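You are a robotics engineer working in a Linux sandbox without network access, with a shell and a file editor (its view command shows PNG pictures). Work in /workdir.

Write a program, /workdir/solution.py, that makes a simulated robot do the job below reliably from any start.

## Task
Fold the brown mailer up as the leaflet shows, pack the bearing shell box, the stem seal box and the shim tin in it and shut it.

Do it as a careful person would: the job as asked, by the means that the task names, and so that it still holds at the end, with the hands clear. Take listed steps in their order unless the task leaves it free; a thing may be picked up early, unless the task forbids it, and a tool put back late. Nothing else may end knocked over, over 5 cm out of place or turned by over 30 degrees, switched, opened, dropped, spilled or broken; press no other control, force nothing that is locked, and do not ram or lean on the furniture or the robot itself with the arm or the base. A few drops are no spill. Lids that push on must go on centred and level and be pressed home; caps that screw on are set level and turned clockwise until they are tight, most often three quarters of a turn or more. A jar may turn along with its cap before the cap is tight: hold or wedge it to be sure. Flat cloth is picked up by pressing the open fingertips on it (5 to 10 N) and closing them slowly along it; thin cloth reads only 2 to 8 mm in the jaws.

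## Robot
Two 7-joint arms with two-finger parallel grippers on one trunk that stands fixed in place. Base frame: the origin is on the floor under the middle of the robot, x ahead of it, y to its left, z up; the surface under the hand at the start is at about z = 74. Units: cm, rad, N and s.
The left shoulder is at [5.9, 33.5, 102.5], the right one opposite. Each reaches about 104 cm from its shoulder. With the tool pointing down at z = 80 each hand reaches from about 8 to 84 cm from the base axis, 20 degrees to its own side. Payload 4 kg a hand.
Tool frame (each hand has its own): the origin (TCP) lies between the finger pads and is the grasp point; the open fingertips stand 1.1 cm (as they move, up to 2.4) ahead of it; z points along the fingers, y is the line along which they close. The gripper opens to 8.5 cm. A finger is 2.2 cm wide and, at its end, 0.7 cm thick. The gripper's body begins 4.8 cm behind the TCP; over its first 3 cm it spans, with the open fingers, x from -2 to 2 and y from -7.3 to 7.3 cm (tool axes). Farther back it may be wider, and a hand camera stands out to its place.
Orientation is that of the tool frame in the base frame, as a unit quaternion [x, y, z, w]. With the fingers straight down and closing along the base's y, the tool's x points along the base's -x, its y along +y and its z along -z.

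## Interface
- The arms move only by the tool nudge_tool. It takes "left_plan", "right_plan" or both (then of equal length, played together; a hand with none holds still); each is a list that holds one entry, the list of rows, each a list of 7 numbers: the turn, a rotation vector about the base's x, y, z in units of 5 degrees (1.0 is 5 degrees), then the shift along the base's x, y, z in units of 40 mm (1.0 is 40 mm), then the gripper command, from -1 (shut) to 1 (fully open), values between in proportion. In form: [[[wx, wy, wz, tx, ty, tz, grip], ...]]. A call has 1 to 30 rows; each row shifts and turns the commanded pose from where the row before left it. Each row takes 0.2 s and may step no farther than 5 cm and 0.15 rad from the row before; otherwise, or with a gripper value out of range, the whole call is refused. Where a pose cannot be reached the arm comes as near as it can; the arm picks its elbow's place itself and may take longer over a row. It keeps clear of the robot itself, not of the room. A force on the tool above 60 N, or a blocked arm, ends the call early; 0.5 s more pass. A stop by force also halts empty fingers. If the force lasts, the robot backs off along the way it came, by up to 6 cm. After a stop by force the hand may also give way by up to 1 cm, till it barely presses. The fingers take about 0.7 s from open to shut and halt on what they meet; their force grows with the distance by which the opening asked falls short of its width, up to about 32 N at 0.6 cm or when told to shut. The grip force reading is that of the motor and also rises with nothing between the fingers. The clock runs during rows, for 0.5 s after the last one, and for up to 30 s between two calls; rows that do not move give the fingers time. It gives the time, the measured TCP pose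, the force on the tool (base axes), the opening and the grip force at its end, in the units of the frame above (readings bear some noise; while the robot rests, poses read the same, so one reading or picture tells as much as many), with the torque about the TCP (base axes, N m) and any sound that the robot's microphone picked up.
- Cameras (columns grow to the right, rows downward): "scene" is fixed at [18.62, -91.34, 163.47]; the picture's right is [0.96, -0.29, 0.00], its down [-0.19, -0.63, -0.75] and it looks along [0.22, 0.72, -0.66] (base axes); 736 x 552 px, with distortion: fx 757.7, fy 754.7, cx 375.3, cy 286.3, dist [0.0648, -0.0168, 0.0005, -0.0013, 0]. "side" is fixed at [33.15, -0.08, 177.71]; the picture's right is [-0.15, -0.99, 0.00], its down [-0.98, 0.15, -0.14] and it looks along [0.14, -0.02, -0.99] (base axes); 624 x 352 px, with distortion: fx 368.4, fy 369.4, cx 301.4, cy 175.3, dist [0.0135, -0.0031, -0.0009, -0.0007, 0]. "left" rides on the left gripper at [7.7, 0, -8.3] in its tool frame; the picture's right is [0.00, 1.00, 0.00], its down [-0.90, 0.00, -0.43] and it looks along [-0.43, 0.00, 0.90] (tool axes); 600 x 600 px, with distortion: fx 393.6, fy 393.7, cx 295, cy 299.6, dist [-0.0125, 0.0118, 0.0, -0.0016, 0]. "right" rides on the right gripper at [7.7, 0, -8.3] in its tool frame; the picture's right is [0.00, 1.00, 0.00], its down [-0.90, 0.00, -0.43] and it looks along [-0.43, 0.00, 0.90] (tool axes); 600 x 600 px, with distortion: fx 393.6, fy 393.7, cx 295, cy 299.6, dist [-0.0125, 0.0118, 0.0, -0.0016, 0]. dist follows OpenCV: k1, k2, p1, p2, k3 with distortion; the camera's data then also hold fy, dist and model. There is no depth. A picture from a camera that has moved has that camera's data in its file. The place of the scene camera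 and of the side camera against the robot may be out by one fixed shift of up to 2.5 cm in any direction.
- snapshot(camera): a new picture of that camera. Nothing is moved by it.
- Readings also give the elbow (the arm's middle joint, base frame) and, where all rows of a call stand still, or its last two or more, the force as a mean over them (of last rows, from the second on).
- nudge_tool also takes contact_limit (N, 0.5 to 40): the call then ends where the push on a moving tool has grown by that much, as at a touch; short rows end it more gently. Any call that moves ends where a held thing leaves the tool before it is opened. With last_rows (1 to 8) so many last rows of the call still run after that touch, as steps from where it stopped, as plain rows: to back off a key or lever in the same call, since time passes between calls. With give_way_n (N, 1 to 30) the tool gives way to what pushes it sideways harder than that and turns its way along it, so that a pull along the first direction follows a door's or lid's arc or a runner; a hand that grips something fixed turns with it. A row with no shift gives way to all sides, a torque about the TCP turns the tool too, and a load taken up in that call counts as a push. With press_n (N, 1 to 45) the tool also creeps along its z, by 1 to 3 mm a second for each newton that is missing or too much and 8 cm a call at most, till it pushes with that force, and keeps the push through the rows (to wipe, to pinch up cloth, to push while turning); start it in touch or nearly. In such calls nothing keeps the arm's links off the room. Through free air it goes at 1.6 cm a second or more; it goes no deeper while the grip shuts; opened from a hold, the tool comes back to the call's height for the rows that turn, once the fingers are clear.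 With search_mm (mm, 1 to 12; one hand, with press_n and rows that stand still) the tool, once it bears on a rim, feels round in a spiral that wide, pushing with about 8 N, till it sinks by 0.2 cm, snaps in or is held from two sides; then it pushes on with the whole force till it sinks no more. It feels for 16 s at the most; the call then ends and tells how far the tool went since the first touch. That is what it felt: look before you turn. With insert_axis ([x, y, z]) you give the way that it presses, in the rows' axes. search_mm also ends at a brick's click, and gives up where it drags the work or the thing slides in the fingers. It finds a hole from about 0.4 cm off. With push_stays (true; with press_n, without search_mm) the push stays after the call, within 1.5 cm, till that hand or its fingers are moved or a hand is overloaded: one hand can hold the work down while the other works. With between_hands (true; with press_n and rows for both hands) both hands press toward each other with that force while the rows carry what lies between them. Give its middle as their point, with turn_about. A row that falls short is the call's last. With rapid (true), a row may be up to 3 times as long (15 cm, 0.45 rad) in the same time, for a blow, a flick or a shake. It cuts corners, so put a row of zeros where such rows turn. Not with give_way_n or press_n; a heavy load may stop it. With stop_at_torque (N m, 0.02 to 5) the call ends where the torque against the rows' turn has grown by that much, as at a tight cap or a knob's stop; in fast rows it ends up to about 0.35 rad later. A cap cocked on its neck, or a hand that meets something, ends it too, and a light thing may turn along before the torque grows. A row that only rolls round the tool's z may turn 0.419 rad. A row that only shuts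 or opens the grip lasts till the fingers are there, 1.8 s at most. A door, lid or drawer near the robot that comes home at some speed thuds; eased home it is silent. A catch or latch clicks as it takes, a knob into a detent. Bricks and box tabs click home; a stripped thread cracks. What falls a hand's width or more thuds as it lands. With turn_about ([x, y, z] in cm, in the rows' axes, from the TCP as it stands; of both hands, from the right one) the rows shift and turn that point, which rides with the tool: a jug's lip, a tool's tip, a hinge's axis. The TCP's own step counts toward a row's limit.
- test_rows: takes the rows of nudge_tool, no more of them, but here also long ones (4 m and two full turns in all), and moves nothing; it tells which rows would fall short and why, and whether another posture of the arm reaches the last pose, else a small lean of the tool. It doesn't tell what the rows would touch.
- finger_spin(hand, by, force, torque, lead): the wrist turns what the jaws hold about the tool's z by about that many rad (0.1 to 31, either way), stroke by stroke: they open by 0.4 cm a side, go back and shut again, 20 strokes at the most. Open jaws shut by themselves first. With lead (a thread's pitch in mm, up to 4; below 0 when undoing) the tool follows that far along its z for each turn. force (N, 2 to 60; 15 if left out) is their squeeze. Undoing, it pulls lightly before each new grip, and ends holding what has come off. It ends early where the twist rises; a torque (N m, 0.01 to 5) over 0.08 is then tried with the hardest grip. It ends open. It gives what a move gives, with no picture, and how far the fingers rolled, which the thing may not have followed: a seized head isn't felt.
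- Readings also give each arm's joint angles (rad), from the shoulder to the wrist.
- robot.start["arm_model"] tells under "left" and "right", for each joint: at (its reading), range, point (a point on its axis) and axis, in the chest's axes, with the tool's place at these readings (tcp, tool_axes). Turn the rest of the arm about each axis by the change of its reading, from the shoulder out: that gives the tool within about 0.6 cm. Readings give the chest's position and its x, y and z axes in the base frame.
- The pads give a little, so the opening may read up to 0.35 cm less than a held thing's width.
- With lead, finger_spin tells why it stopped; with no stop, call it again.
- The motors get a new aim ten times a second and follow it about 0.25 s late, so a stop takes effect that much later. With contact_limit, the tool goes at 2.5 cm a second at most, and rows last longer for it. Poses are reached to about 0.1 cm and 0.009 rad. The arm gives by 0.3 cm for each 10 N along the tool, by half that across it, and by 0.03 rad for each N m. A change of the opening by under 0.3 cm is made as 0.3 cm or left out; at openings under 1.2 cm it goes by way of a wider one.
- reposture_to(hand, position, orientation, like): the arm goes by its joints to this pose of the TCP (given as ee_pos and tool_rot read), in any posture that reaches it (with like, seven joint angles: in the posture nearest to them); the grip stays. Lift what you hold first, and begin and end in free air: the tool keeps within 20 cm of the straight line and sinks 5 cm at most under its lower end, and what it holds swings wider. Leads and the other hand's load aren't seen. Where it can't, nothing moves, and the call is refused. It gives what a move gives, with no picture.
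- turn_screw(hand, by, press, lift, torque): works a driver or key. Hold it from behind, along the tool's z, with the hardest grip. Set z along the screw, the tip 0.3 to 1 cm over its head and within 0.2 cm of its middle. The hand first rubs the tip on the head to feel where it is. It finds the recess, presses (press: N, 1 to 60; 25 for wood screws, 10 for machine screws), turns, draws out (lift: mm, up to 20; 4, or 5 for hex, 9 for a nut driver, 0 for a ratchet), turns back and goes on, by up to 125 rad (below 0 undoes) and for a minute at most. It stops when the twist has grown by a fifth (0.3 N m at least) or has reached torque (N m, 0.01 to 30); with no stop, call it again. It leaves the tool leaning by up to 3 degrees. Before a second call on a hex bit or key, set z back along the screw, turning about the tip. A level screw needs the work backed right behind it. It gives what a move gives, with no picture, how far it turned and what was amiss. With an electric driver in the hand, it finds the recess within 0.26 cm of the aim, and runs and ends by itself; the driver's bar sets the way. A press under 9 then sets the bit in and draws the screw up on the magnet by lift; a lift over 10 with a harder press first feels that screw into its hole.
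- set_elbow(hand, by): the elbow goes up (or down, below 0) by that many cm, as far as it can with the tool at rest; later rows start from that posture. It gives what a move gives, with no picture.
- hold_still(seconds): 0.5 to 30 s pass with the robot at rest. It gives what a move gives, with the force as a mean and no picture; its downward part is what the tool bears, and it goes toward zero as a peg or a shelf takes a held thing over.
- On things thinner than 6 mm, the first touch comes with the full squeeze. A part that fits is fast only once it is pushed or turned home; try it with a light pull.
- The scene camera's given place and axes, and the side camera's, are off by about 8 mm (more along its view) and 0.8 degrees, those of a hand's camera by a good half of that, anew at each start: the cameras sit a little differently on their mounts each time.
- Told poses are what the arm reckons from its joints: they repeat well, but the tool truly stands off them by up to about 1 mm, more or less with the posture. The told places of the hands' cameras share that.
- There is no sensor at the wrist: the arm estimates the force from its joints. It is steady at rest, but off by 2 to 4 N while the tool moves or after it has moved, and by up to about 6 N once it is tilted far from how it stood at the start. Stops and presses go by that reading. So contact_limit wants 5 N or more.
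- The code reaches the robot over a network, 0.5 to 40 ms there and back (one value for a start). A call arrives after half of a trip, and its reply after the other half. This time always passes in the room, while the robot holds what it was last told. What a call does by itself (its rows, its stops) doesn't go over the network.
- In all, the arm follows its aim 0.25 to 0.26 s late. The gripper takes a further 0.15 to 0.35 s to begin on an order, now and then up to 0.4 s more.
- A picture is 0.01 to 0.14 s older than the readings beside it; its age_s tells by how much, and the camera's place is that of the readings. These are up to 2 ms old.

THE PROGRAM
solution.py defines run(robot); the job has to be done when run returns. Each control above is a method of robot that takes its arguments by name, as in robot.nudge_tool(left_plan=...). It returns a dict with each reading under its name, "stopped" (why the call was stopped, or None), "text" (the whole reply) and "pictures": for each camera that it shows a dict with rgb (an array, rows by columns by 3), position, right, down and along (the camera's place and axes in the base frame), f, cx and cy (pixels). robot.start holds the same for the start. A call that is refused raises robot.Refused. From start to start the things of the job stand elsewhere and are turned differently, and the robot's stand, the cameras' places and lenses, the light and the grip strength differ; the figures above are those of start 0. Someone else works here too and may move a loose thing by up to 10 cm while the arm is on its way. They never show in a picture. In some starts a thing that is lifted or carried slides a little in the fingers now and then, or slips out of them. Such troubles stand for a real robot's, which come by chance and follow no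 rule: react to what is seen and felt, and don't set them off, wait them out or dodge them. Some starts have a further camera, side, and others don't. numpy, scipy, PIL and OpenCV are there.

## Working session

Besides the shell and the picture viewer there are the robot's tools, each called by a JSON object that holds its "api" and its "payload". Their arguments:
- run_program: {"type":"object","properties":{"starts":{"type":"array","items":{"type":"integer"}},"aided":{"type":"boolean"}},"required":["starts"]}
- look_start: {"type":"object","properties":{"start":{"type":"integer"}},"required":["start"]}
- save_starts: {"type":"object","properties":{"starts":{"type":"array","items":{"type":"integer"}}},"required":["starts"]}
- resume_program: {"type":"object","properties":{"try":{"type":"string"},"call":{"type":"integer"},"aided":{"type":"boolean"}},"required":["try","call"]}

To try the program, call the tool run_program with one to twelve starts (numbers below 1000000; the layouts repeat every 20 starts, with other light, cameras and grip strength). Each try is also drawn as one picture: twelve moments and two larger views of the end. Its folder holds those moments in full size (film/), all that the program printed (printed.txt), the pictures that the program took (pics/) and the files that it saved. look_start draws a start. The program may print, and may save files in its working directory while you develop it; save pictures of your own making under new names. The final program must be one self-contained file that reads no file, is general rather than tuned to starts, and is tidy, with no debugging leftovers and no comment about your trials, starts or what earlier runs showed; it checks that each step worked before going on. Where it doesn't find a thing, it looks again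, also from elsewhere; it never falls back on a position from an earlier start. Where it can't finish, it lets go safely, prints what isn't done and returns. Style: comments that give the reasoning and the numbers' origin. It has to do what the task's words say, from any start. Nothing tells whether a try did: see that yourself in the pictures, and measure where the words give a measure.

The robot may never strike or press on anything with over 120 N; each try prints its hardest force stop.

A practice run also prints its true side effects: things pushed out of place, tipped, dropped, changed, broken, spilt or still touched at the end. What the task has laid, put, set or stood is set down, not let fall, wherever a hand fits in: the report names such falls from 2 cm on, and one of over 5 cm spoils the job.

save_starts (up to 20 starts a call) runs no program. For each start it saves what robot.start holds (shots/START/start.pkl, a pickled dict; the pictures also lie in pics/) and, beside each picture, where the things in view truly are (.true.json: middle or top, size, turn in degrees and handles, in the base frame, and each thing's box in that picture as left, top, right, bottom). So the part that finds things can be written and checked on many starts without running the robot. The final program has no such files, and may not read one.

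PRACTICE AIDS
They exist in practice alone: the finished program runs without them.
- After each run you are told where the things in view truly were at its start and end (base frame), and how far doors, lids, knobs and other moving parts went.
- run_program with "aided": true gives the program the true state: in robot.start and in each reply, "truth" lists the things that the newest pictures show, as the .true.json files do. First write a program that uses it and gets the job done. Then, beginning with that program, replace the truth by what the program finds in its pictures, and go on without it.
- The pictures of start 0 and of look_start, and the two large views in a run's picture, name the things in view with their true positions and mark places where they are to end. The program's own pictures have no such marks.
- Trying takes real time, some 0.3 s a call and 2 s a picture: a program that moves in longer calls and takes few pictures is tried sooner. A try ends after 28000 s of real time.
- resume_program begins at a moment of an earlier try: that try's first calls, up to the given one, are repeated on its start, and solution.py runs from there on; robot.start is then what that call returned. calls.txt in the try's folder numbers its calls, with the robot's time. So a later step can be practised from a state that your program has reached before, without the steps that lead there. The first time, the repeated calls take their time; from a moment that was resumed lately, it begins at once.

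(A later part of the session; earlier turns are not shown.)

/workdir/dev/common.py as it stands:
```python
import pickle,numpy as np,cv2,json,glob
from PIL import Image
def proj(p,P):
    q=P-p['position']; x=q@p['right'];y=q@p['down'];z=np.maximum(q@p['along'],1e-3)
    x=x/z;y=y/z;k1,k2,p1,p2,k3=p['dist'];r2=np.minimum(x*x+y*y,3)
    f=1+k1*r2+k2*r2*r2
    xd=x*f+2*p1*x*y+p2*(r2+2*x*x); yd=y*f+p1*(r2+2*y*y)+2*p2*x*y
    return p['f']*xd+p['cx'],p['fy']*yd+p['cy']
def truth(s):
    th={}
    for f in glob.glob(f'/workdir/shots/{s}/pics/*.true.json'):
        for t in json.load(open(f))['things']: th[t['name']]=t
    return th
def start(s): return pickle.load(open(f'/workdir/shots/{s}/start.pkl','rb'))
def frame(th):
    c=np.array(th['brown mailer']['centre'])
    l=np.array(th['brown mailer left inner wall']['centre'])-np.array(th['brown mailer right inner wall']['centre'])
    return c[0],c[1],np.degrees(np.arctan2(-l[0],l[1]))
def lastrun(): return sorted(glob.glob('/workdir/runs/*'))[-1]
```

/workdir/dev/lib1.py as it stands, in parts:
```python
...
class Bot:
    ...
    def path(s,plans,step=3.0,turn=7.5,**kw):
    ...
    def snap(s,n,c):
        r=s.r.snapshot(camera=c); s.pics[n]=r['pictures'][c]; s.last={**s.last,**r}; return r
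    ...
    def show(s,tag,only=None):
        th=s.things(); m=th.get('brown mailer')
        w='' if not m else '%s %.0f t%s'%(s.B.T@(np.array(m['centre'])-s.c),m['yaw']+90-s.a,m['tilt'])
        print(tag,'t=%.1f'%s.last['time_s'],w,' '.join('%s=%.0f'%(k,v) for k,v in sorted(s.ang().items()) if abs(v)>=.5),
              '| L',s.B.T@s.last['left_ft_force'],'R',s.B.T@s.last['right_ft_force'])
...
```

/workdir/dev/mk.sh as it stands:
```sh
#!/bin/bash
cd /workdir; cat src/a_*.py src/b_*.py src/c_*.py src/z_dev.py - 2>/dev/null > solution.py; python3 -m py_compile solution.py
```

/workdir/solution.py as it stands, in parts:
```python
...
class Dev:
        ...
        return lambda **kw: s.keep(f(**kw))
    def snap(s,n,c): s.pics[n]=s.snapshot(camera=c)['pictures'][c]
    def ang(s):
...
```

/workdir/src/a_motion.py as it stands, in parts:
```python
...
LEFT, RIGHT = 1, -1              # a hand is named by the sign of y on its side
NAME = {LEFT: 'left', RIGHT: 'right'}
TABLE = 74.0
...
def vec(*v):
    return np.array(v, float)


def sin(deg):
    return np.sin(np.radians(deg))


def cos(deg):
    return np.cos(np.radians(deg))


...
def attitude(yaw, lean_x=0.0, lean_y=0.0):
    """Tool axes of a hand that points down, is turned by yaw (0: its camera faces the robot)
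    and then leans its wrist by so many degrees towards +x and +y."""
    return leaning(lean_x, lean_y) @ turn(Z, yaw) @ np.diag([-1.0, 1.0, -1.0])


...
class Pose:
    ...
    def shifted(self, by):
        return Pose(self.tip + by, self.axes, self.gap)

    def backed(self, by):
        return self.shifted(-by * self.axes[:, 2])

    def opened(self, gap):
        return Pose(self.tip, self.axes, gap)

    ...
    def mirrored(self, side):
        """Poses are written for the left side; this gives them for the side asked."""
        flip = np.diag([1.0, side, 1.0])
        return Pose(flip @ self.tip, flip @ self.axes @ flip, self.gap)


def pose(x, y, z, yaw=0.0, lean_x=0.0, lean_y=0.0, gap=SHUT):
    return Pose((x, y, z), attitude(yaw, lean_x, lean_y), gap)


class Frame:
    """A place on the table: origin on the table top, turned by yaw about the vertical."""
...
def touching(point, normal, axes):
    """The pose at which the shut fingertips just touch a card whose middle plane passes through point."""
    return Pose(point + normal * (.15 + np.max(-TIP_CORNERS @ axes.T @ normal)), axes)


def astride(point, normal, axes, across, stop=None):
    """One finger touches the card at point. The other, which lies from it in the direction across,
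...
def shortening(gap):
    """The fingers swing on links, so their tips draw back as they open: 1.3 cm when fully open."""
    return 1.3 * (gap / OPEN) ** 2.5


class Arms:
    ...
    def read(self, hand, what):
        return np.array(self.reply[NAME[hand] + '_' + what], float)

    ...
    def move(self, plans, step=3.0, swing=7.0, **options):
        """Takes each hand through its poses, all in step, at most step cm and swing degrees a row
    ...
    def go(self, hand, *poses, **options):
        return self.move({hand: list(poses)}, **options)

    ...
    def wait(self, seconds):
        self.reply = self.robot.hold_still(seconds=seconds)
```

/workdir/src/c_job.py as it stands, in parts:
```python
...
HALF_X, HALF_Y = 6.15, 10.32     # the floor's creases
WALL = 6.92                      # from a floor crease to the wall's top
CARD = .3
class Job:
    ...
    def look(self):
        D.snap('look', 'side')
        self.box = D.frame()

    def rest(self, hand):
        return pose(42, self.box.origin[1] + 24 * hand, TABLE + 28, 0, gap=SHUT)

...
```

{"api": "resume_program", "payload": {"try": "045_start8", "call": 156, "aided": true}}

```text
start 8: the program ran to its end; ended at 442 s after 43 calls; force stops 0; side effects: none; picture: runs/046_start8/film.png
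truly, at the start (base frame, cm): brown mailer middle [49.3, 3.4, 74.1], turned -88.0 degrees; bearing shell box middle [43.7, -29.4, 74.8], turned -174.0 degrees; brown mailer inside top [49.7, 3.4, 74.3], turned -88.0 degrees; stem seal box middle [58.2, 35.8, 74.8], turned 175.0 degrees; shim tin middle [72.9, -16.8, 74.8], turned -79.0 degrees; brown mailer right inner wall middle [50.0, -17.9, 74.2], turned to 0.0 degrees (shut 90.0, open 0.0); brown mailer right wall top middle [49.8, -14.2, 74.2], turned to 0.0 degrees (shut 90.0, open 0.0); brown mailer right outer wall middle [49.7, -10.4, 74.1], turned to -0.0 degrees (shut 90.0, open 0.0); brown mailer right front ear middle [40.2, -9.7, 74.2], turned to -0.0 degrees (shut 90.0, open 0.0); brown mailer left inner wall middle [48.6, 24.7, 74.1], turned to 0.0 degrees (shut 90.0, open 0.0); brown mailer left wall top middle [48.7, 21.0, 74.1], turned to 0.0 degrees (shut 90.0, open 0.0); brown mailer left outer wall middle [48.8, 17.2, 74.1], turned to -0.0 degrees (shut 90.0, open 0.0); brown mailer right back ear middle [59.2, -9.1, 74.1], turned to 0.0 degrees (shut 90.0, open 0.0); brown mailer left back ear middle [58.3, 16.4, 74.1], turned to 0.0 degrees (shut 90.0, open 0.0); brown mailer left front ear middle [39.4, 15.8, 74.1], turned to -0.0 degrees (shut 90.0, open 0.0); brown mailer left lid wing middle [68.0, 15.8, 74.1], turned to 0.0 degrees (shut 90.0, open 0.0)
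truly, at the end (base frame, cm): brown mailer middle [46.8, 2.3, 74.1], turned -95.0 degrees; bearing shell box middle [43.7, -29.4, 74.8], turned -174.0 degrees; brown mailer inside top [47.2, 2.3, 74.3], turned -95.0 degrees; stem seal box middle [58.2, 35.8, 74.8], turned 175.0 degrees; shim tin middle [72.9, -16.8, 74.8], turned -79.0 degrees; brown mailer right lid wing middle [49.7, -7.4, 87.1], turned to 85.5 degrees (shut 90.0, open 0.0); brown mailer left lid wing middle [51.3, 11.3, 87.1], turned to 85.7 degrees (shut 90.0, open 0.0); brown mailer right wall top middle [45.9, -7.7, 81.1], turned to 82.5 degrees (shut 90.0, open 0.0); brown mailer tuck flap middle [50.4, 2.0, 94.3], turned to 65.7 degrees (shut 90.0, open 0.0); brown mailer left wall top middle [47.7, 12.3, 81.0], turned to 94.1 degrees (shut 90.0, open 0.0); brown mailer right outer wall middle [45.9, -8.0, 77.6], turned to 89.6 degrees (shut 90.0, open 0.0); brown mailer right inner wall middle [45.9, -7.3, 77.7], turned to 96.8 degrees (shut 90.0, open 0.0); brown mailer left front ear middle [44.3, 12.6, 77.5], turned to 89.6 degrees (shut 90.0, open 0.0); brown mailer left outer wall middle [47.7, 12.6, 77.6], turned to 89.6 degrees (shut 90.0, open 0.0); brown mailer left inner wall middle [47.6, 11.9, 77.6], turned to 85.3 degrees (shut 90.0, open 0.0); brown mailer lid middle [53.1, 1.8, 87.0], turned to -0.8 degrees (shut 90.0, open 0.0)
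truly, parts that move: brown mailer right inner wall turns from 90 (shut) to 0 (open) degrees: 0 at the start, 0 to 109.4 on the way, 96.8 at the end; brown mailer right wall top turns from 90 (shut) to 0 (open) degrees: 0 at the start, 0 to 99.7 on the way, 82.5 at the end; brown mailer right outer wall turns from 90 (shut) to 0 (open) degrees: -0 at the start, -0 to 90.4 on the way, 89.6 at the end; brown mailer right front ear turns from 90 (shut) to 0 (open) degrees: -0 at the start, -0 to 90 on the way, 89.6 at the end; brown mailer left inner wall turns from 90 (shut) to 0 (open) degrees: 0 at the start, 0 to 89.6 on the way, 85.3 at the end; brown mailer left wall top turns from 90 (shut) to 0 (open) degrees: 0 at the start, 0 to 94.7 on the way, 94.1 at the end; brown mailer left outer wall turns from 90 (shut) to 0 (open) degrees: -0 at the start, -0 to 89.6 on the way, 89.6 at the end; brown mailer right back ear turns from 90 (shut) to 0 (open) degrees: 0 at the start, 0 to 90 on the way, 89.6 at the end
start t=346 [0.  0.  0.1] -0 t0 F=90 lfe=90 li=85 lo=90 lt=95 rfe=90 ri=97 ro=90 rt=82 | L [ 1  0 -1] R [ 1 -1  0]
gap 0.27
pinch t=364 [-0.01  0.1   0.1 ] -0 t0 B=89 F=90 li=85 rbe=90 rfe=90 ri=97 ro=90 rt=82 | L [0 1 4] R [-4 -7 23]
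deep t=369 [-0.01  0.1   0.1 ] -0 t0 B=89 F=90 T=115 lt=95 lw=-11 rbe=90 rfe=90 ri=97 ro=90 rt=82 | L [-2 -1  5] R [-3 -6 22]
flap t=380 [0.09 0.11 0.1 ] -0 t0 B=89 F=90 lfe=90 li=85 lo=90 rbe=90 rfe=90 ri=97 ro=90 rt=82 | L [-1  2  4] R [-3 -6 23]
45 t=388 [0.08 0.21 0.1 ] -0 t0 B=91 F=90 li=85 lo=90 lt=94 lw=30 rbe=90 rfe=90 ri=97 ro=90 rt=82 | L [2 1 2] R [-3 -6 23]
88 t=389 [0.08 0.21 0.1 ] -0 t0 B=91 F=90 li=85 lo=90 lt=94 lw=87 rbe=90 rfe=90 ri=97 ro=90 rt=82 | L [1 3 2] R [-3 -6 23]
open t=391 [0.08 0.21 0.1 ] -0 t0 B=91 F=90 li=85 lo=90 lt=94 lw=89 rbe=90 rfe=90 ri=97 ro=90 rt=82 | L [-2  4  2] R [-2 -6 22]
deep t=394 [0.08 0.21 0.1 ] -0 t0 B=90 F=90 T=66 lt=94 lw=148 rbe=90 rfe=90 ri=97 ro=90 rt=82 | L [-2  3  4] R [-2 -6 22]
wing t=405 [0.08 0.21 0.1 ] -0 t0 B=90 F=90 lfe=90 li=85 lo=90 lt=94 rbe=90 rfe=90 ri=97 ro=90 rt=82 | L [1 1 0] R [-2 -6 24]
45 t=421 [0.  0.  0.1] 0 t0 B=91 F=90 lfe=90 li=85 lo=90 lt=94 rbe=90 ri=97 ro=90 rt=82 rw=32 | L [-7  5 23] R [ 3 -2 -2]
88 t=423 [0.  0.  0.1] 0 t0 B=91 F=90 lfe=90 li=85 lo=90 lt=94 rbe=90 ri=97 ro=90 rt=82 rw=87 | L [-7  5 22] R [ 2 -4 -1]
open t=424 [0.  0.  0.1] 0 t0 B=91 F=90 lfe=90 li=85 lo=90 lt=94 rbe=90 ri=97 ro=90 rt=82 rw=88 | L [-7  5 23] R [-1 -3  0]
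deep t=427 [0.1  0.01 0.1 ] 0 t0 B=90 F=90 lfe=90 li=85 lo=90 lt=94 rbe=90 ri=97 rt=82 rw=151 | L [-7  5 22] R [ 0 -2  0]
wing t=439 [ 0.11 -0.09  0.1 ] 0 t0 B=90 F=90 lfe=90 li=85 lo=90 lt=94 rbe=90 rfe=90 ri=97 ro=90 rt=82 | L [-6  4 22] R [2 2 0]
end t=442 [0.  0.  0.1] 0 t0 B=89 F=90 T=66 lfe=90 lo=90 lt=94 lw=86 rbe=90 rfe=90 ri=97 ro=90 rt=82 rw=86 | L [-2  0  0] R [2 0 0]
```

```bash
cd /workdir && tail -1 runs/046_start8/calls.txt; cat >> src/c_job.py <<'E'

    def shut_lid(self, hand):
        arms, box, holder = self.arms, self.box, -hand
        hinge = vec(HALF_X, 0, CARD / 2 + WALL)

        def way(angle):
            return vec(cos(angle), 0, sin(angle))

        def on_flap(lid, flap, lean, gap=5.2):
            point = hinge + 11.95 * way(90 + lid) + 4.3 * way(90 + lid + flap)
            axes = attitude(90, lean)
            p = astride(point, way(lid + flap), axes, way(-lean))
            return box(p.shifted(gap / 2 * way(-lean)).backed(-shortening(gap)).opened(gap), hand)

        def on_lid(lid, lean, gap):
            point = hinge + 7.65 * way(90 + lid)
            p = astride(point, way(lid), attitude(90, lean), -way(-lean))
            return box(p.shifted(-gap / 2 * way(-lean)).backed(-shortening(gap)).opened(gap), hand)

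        stop = box(touching(vec(HALF_X, 0, 5), X, attitude(0, 12, 60)), holder)
        arms.go(holder, stop.backed(22).shifted(box.rot @ vec(1, 0, 3)), stop.shifted(box.rot @ X), stop); D.show('stop', box)
        start = on_flap(0, 58, 0)
        arms.go(hand, start.backed(6).shifted(box.rot @ vec(0, 20 * hand, 0)), start.backed(6), start)
        for p in ((15, 72, -7), (30, 79, -14), (45, 88, -20), (52, 100, -20), (55, 112, -20), (60, 112, -25), (65, 112, -30)):
            arms.go(hand, on_flap(*p), step=.7); D.snap('a', 'side'); D.show(str(p), box)
        arms.go(hand, *[on_lid(65, -30, g) for g in np.linspace(5.2, 8, 6)]); D.snap('a', 'side'); D.show('open', box)
        for p in ((72, -27), (80, -25), (86, -25), (90, -25), (92, -25)):
            arms.go(hand, on_lid(*p, 8), step=.5); D.snap('a', 'side'); D.show(str(p), box)
        arms.wait(6); D.snap('a', 'side'); D.show('held', box)
        arms.move({h: [arms.aim[h].backed(14), self.rest(h)] for h in NAME})
        self.look(); D.show('shut', box); arms.wait(10); self.look(); D.show('later', box)
E
dev/mk.sh <<'E'
def test(j):
    j.look(); D.show('start',j.box); arms=j.arms
    j.shut_lid(LEFT)
E
```

```text
199 442.1 s snapshot
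```

{"api": "resume_program", "payload": {"try": "046_start8", "call": 199, "aided": true}}

```text
start 8: the program ran to its end; ended at 490 s after 35 calls; force stops 0; side effects: none; picture: runs/047_start8/film.png
truly, at the start (base frame, cm): brown mailer middle [49.3, 3.4, 74.1], turned -88.0 degrees; bearing shell box middle [43.7, -29.4, 74.8], turned -174.0 degrees; brown mailer inside top [49.7, 3.4, 74.3], turned -88.0 degrees; stem seal box middle [58.2, 35.8, 74.8], turned 175.0 degrees; shim tin middle [72.9, -16.8, 74.8], turned -79.0 degrees; brown mailer right inner wall middle [50.0, -17.9, 74.2], turned to 0.0 degrees (shut 90.0, open 0.0); brown mailer right wall top middle [49.8, -14.2, 74.2], turned to 0.0 degrees (shut 90.0, open 0.0); brown mailer right outer wall middle [49.7, -10.4, 74.1], turned to -0.0 degrees (shut 90.0, open 0.0); brown mailer right front ear middle [40.2, -9.7, 74.2], turned to -0.0 degrees (shut 90.0, open 0.0); brown mailer left inner wall middle [48.6, 24.7, 74.1], turned to 0.0 degrees (shut 90.0, open 0.0); brown mailer left wall top middle [48.7, 21.0, 74.1], turned to 0.0 degrees (shut 90.0, open 0.0); brown mailer left outer wall middle [48.8, 17.2, 74.1], turned to -0.0 degrees (shut 90.0, open 0.0); brown mailer right back ear middle [59.2, -9.1, 74.1], turned to 0.0 degrees (shut 90.0, open 0.0); brown mailer left back ear middle [58.3, 16.4, 74.1], turned to 0.0 degrees (shut 90.0, open 0.0); brown mailer left front ear middle [39.4, 15.8, 74.1], turned to -0.0 degrees (shut 90.0, open 0.0); brown mailer left lid wing middle [68.0, 15.8, 74.1], turned to 0.0 degrees (shut 90.0, open 0.0)
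truly, at the end (base frame, cm): brown mailer middle [46.8, 2.5, 74.1], turned -95.0 degrees; bearing shell box middle [43.7, -29.4, 74.8], turned -174.0 degrees; brown mailer inside top [47.2, 2.5, 74.3], turned -95.0 degrees; stem seal box middle [58.2, 35.8, 74.8], turned 175.0 degrees; shim tin middle [72.9, -16.8, 74.8], turned -79.0 degrees; brown mailer right wall top middle [45.9, -7.5, 81.1], turned to 82.5 degrees (shut 90.0, open 0.0); brown mailer left wall top middle [47.7, 12.5, 81.0], turned to 94.0 degrees (shut 90.0, open 0.0); brown mailer left front ear middle [44.2, 12.8, 77.5], turned to 89.5 degrees (shut 90.0, open 0.0); brown mailer left lid wing middle [47.6, 11.7, 78.4], turned to 89.1 degrees (shut 90.0, open 0.0); brown mailer right lid wing middle [45.9, -6.7, 78.4], turned to 89.1 degrees (shut 90.0, open 0.0); brown mailer left outer wall middle [47.7, 12.8, 77.6], turned to 89.6 degrees (shut 90.0, open 0.0); brown mailer right outer wall middle [45.8, -7.8, 77.6], turned to 89.6 degrees (shut 90.0, open 0.0); brown mailer right front ear middle [42.4, -7.2, 77.5], turned to 89.5 degrees (shut 90.0, open 0.0); brown mailer right inner wall middle [45.9, -7.1, 77.7], turned to 96.8 degrees (shut 90.0, open 0.0); brown mailer left inner wall middle [47.6, 12.1, 77.6], turned to 85.4 degrees (shut 90.0, open 0.0); brown mailer lid middle [46.8, 2.5, 81.0], turned to 89.1 degrees (shut 90.0, open 0.0)
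truly, parts that move: brown mailer right inner wall turns from 90 (shut) to 0 (open) degrees: 0 at the start, 0 to 97.3 on the way, 96.8 at the end; brown mailer right wall top turns from 90 (shut) to 0 (open) degrees: 0 at the start, 0 to 82.5 on the way, 82.5 at the end; brown mailer right outer wall turns from 90 (shut) to 0 (open) degrees: -0 at the start, -0 to 89.7 on the way, 89.6 at the end; brown mailer right front ear turns from 90 (shut) to 0 (open) degrees: -0 at the start, -0 to 89.5 on the way, 89.5 at the end; brown mailer left inner wall turns from 90 (shut) to 0 (open) degrees: 0 at the start, 0 to 85.4 on the way, 85.4 at the end; brown mailer left wall top turns from 90 (shut) to 0 (open) degrees: 0 at the start, 0 to 94.7 on the way, 94 at the end; brown mailer left outer wall turns from 90 (shut) to 0 (open) degrees: -0 at the start, -0 to 89.6 on the way, 89.6 at the end; brown mailer right back ear turns from 90 (shut) to 0 (open) degrees: 0 at the start, 0 to 0 on the way, 0 at the end
start t=442 [0.  0.  0.1] 0 t0 F=90 T=66 lfe=90 li=85 lo=90 lt=94 lw=86 ri=97 ro=90 rt=82 rw=86 | L [-2  0  0] R [2 0 0]
stop t=446 [-0.13  0.29  0.1 ] 0 t0 B=90 F=90 T=66 li=85 lt=94 lw=86 ri=97 ro=90 rt=82 rw=86 | L [-2  0  1] R [ 2  1 -1]
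(15, 72, -7) t=454 [-0.23  0.28  0.2 ] 0 t1 B=91 F=90 Lid=8 T=80 li=85 lt=94 lw=86 ri=97 ro=90 rt=82 rw=86 | L [-1  0  1] R [ 1  1 -1]
(30, 79, -14) t=456 [-0.23  0.28  0.1 ] 0 t0 B=91 F=90 Lid=24 T=84 li=85 lt=94 lw=86 ri=97 ro=90 rt=82 rw=86 | L [0 2 5] R [ 1  1 -1]
(45, 88, -20) t=458 [0.19 0.12 0.1 ] 0 t0 B=91 F=90 Lid=42 T=90 li=85 lt=94 lw=88 ri=97 ro=90 rt=82 rw=88 | L [-2  0  2] R [ 1  0 -1]
(52, 100, -20) t=460 [0.19 0.12 0.1 ] 0 t0 B=91 F=90 Lid=49 T=100 li=85 lt=94 lw=88 ri=97 ro=90 rt=82 rw=88 | L [-2  0  4] R [ 1  0 -1]
(55, 112, -20) t=460 [0.19 0.12 0.1 ] 0 t0 B=91 F=90 Lid=52 T=110 li=85 lt=94 lw=88 ri=97 ro=90 rt=82 rw=88 | L [-4  3  2] R [ 2  0 -2]
(60, 112, -25) t=461 [0.19 0.12 0.1 ] 0 t0 B=91 F=90 Lid=57 T=112 lfe=90 lt=94 lw=88 ri=97 ro=90 rt=82 rw=88 | L [-1  2  0] R [ 2  0 -1]
(65, 112, -30) t=462 [0.08 0.21 0.1 ] 0 t0 B=91 F=90 Lid=62 T=112 lfe=90 lt=94 lw=89 ri=97 ro=90 rt=82 rw=89 | L [0 0 0] R [ 2  0 -1]
open t=464 [-0.02  0.2   0.1 ] 0 t0 B=91 F=88 Lid=60 T=104 lfe=90 lt=94 lw=88 ri=97 ro=90 rt=82 rw=88 | L [3 0 2] R [ 1  0 -2]
(72, -27) t=465 [-0.02  0.2   0.1 ] 0 t0 B=91 F=88 Lid=67 T=104 lfe=90 lt=94 lw=89 ri=97 ro=90 rt=82 rw=89 | L [2 2 3] R [ 1  0 -2]
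(80, -25) t=466 [-0.02  0.2   0.1 ] 0 t0 B=91 F=89 Lid=76 T=100 lfe=90 lt=94 lw=89 ri=97 ro=90 rt=82 rw=89 | L [0 0 2] R [ 1  0 -2]
(86, -25) t=467 [-0.02  0.2   0.1 ] 0 t0 B=91 F=89 Lid=83 T=96 lfe=90 lt=94 lw=89 ri=97 ro=90 rt=82 rw=89 | L [ 1 -2  2] R [ 1  0 -2]
(90, -25) t=468 [-0.02  0.2   0.1 ] 0 t0 B=91 F=89 Lid=87 T=92 lfe=90 lt=94 lw=89 ri=97 ro=90 rt=82 rw=89 | L [ 1 -1  2] R [ 1  0 -2]
(92, -25) t=468 [-0.02  0.2   0.1 ] 0 t0 B=91 F=89 Lid=89 T=91 lfe=90 lt=94 lw=89 ri=97 ro=90 rt=82 rw=89 | L [1 0 1] R [ 1  0 -2]
held t=475 [-0.02  0.2   0.1 ] 0 t0 B=91 F=89 Lid=89 T=91 lfe=90 lt=94 lw=89 ri=97 ro=90 rt=82 rw=89 | L [2 0 1] R [ 1  0 -2]
shut t=479 [-0.02  0.2   0.1 ] 0 t0 F=89 Lid=89 T=91 lfe=90 li=85 lo=90 lt=94 lw=89 ri=97 ro=90 rt=82 rw=89 | L [0 2 0] R [ 4 -1  0]
later t=490 [-0.02  0.2   0.1 ] 0 t0 F=89 Lid=89 T=91 lfe=90 li=85 lo=90 lt=94 lw=89 ri=97 ro=90 rt=82 rw=89 | L [0 2 0] R [ 3 -1  0]
```

```bash
cd /workdir && cp src/c_job.py dev/c_job_v1.py && ls runs/047_start8/film | head -20; python3 - <<'E'
import sys; sys.path.insert(0,'dev')
from common import *
for s in range(20):
    th=truth(s); x,y,a=frame(th); c,sn=np.cos(np.radians(a)),np.sin(np.radians(a))
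    out=[]
    for n in ('bearing shell box','stem seal box','shim tin'):
        t=th[n]; p=np.array(t['centre'][:2]); d=p-[x,y]
        out.append('%s (%3.0f,%3.0f) loc(%3.0f,%3.0f) y%4.0f'%(n[:2],*p,c*d[0]+sn*d[1],-sn*d[0]+c*d[1],t['yaw']))
    print(s,'%.0f,%.0f,%.0f'%(x,y,a),' | '.join(out))
print(th['bearing shell box'],th['stem seal box'],th['shim tin'],[k for k in th if 'mailer' not in k])
E
```

```text
00_346s.png
01_369s.png
02_369s.png
03_389s.png
04_413s.png
05_413s.png
06_435s.png
07_435s.png
08_458s.png
09_490s.png
10_490s.png
11_490s.png
0 41,2,-15 be ( 54,-36) loc( 22,-33) y 176 | st ( 52, 42) loc(  0, 41) y 164 | sh ( 65,-22) loc( 29,-17) y-136
1 55,-7,3 be ( 67,-34) loc( 11,-27) y-107 | st ( 86, 18) loc( 32, 24) y-107 | sh ( 55,-39) loc( -2,-31) y-100
2 49,-10,9 be ( 50,-42) loc( -3,-31) y 157 | st ( 68, 28) loc( 25, 35) y -54 | sh ( 65,-45) loc( 11,-36) y-134
3 37,2,-20 be ( 55,-24) loc( 25,-18) y  11 | st ( 65, 40) loc( 13, 45) y  -2 | sh ( 42,-31) loc( 16,-29) y-121
4 53,-15,21 be ( 54,-48) loc(-11,-31) y 100 | st ( 68, 14) loc( 25, 22) y  71 | sh ( 47,-37) loc(-13,-18) y 134
5 55,-3,-9 be ( 61,-42) loc( 12,-38) y-100 | st ( 67, 37) loc(  5, 41) y-152 | sh ( 65,-53) loc( 17,-48) y  44
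6 56,2,8 be ( 64,-30) loc(  4,-33) y -10 | st ( 64, 30) loc( 12, 26) y -70 | sh ( 54,-29) loc( -7,-31) y -25
7 47,0,14 be ( 42,-26) loc(-10,-24) y -50 | st ( 49, 32) loc( 10, 30) y  85 | sh ( 61,-24) loc(  8,-27) y -19
8 49,3,2 be ( 44,-29) loc( -7,-33) y-174 | st ( 58, 36) loc( 10, 32) y 175 | sh ( 73,-17) loc( 23,-21) y -79
9 47,0,15 be ( 59,-29) loc(  4,-31) y  77 | st ( 72, 32) loc( 32, 24) y  83 | sh ( 66,-18) loc( 13,-23) y 151
10 38,-15,15 be ( 44,-42) loc( -2,-28) y   7 | st ( 54, 17) loc( 24, 27) y -77 | sh ( 33,-41) loc(-12,-24) y  71
11 42,-12,21 be ( 63,-31) loc( 13,-25) y 147 | st ( 52, 24) loc( 22, 30) y 111 | sh ( 58,-40) loc(  5,-32) y-162
12 45,-22,-7 be ( 54,-46) loc( 12,-22) y -30 | st ( 58, 21) loc(  8, 45) y  17 | sh ( 64,-44) loc( 21,-19) y   5
13 56,7,-9 be ( 67,-29) loc( 16,-34) y 166 | st ( 72, 31) loc( 12, 27) y -86 | sh ( 56,-34) loc(  6,-41) y-159
14 46,-3,-9 be ( 70,-24) loc( 26,-17) y  64 | st ( 71, 28) loc( 19, 35) y-132 | sh ( 73,-34) loc( 31,-26) y -93
15 54,-0,-27 be ( 70,-28) loc( 26,-17) y-124 | st ( 72, 28) loc(  4, 33) y-139 | sh ( 69,-38) loc( 30,-27) y  11
16 49,6,34 be ( 48,-29) loc(-21,-29) y-146 | st ( 55, 37) loc( 22, 22) y -24 | sh ( 68,-39) loc(-10,-48) y -36
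17 47,-8,-19 be ( 57,-41) loc( 21,-27) y 148 | st ( 68, 11) loc( 13, 25) y  49 | sh ( 70,-31) loc( 30,-14) y   4
18 42,-8,25 be ( 46,-36) loc( -8,-27) y  16 | st ( 36, 26) loc(  9, 34) y -37 | sh ( 60,-27) loc(  9,-26) y 150
19 45,-11,12 be ( 52,-52) loc( -2,-41) y -38 | st ( 53, 18) loc( 14, 27) y 118 | sh ( 59,-38) loc(  8,-29) y 107
{'name': 'bearing shell box', 'centre': [51.6, -51.7, 74.8], 'size': [8.5, 4.6, 1.7], 'yaw': -38.0, 'tilt': 0, 'foot_top_z': [74.0, 75.7]} {'name': 'stem seal box', 'centre': [53.1, 18.0, 74.8], 'size': [7.0, 5.0, 1.7], 'yaw': 118.0, 'tilt': 0, 'foot_top_z': [74.0, 75.7], 'box': [424, 301, 500, 365]} {'name': 'shim tin', 'centre': [59.1, -38.4, 74.8], 'size': [5.3, 5.3, 1.6], 'yaw': 107.0, 'tilt': 0, 'foot_top_z': [74.0, 75.6], 'box': [-15, 360, 18, 402]} ['bearing shell box', 'stem seal box', 'shim tin']
```

View /workdir/runs/047_start8/film.png

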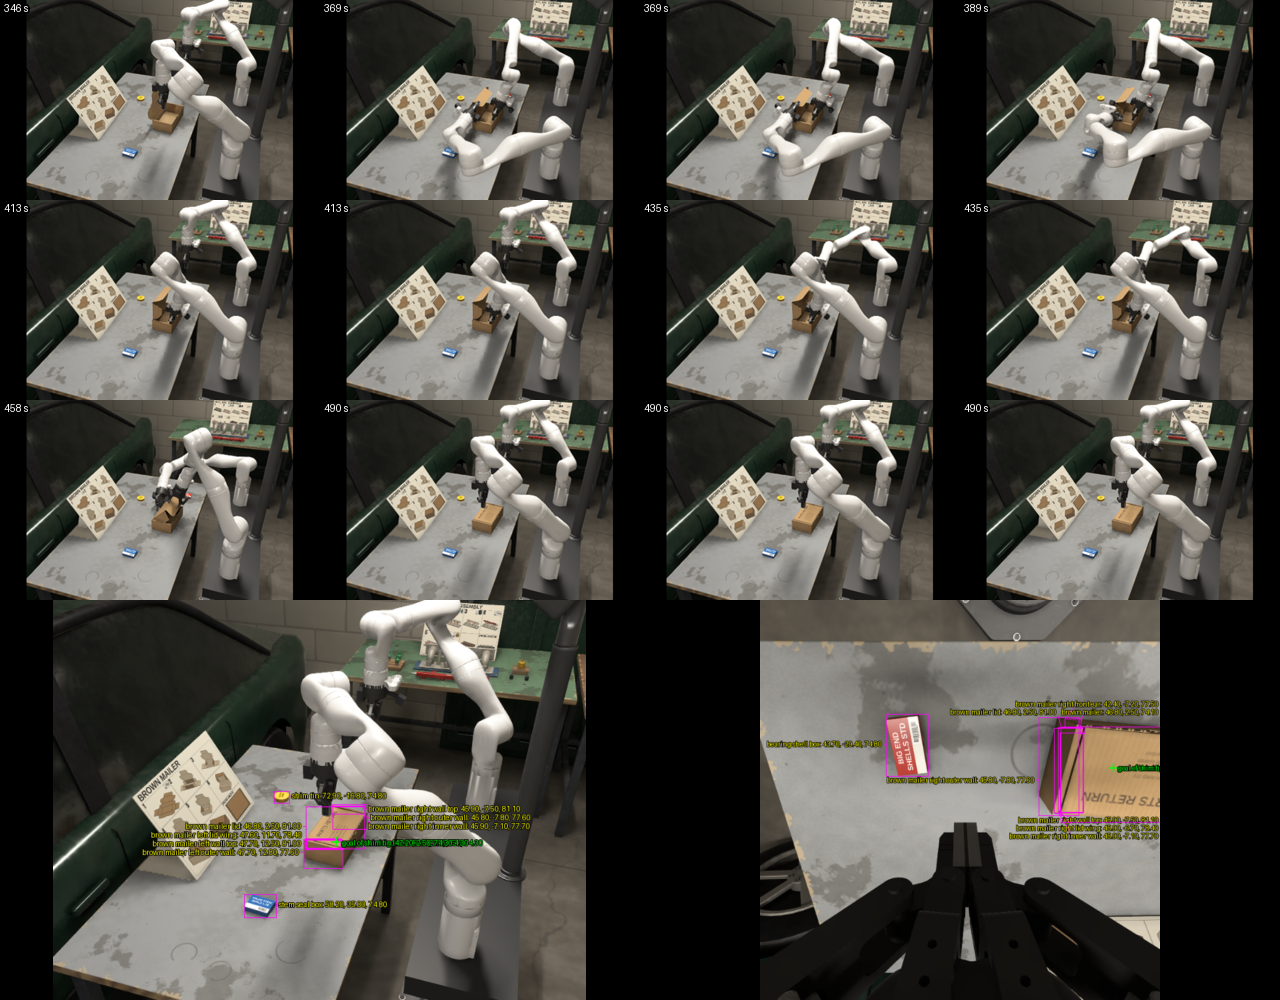

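```bash
cd /workdir && python3 - <<'E'
s=open('src/z_dev.py').read()
s=s.replace("def snap(s,n,c): s.pics[n]=s.snapshot(camera=c)['pictures'][c]","def snap(s,n,c): s.pics[n]=s.snapshot(camera=c)['pictures'][c]; s.pics[n]['truth']=s.fresh")
open('src/z_dev.py','w').write(s)
E
dev/mk.sh <<'E'
def test(j):
    arms=j.arms
    def both(n,f):
        arms.move({h:[f(h)] for h in NAME})
        for h in NAME: D.snap(n+NAME[h][0],NAME[h])
    both('A',lambda h: pose(40,22,116).mirrored(h))
    both('B',lambda h: pose(52,30,112,0,-15).mirrored(h))
    box=D.frame(); b=Frame(*box.origin[:2],np.clip(box.yaw,-10,10))
    both('C',lambda h: b(pose(0,19,33,90),h))
    both('D',lambda h: b(pose(0,14,33,270),h))
    both('E',lambda h: b(pose(-6,15,31),h))
    for n,h in (('bearing shell box',RIGHT),('shim tin',RIGHT),('stem seal box',LEFT)):
        t=D.th.get(n)
        if not t: print('unseen',n); continue
        yaw=((t['yaw']*h+45)%180-45)*h
        p=pose(min(t['centre'][0],73),t['centre'][1],TABLE+15,yaw,gap=7)
        arms.go(h,p.shifted(8*Z),p); D.snap(n,NAME[h])
E
```

```text
(no output)
```

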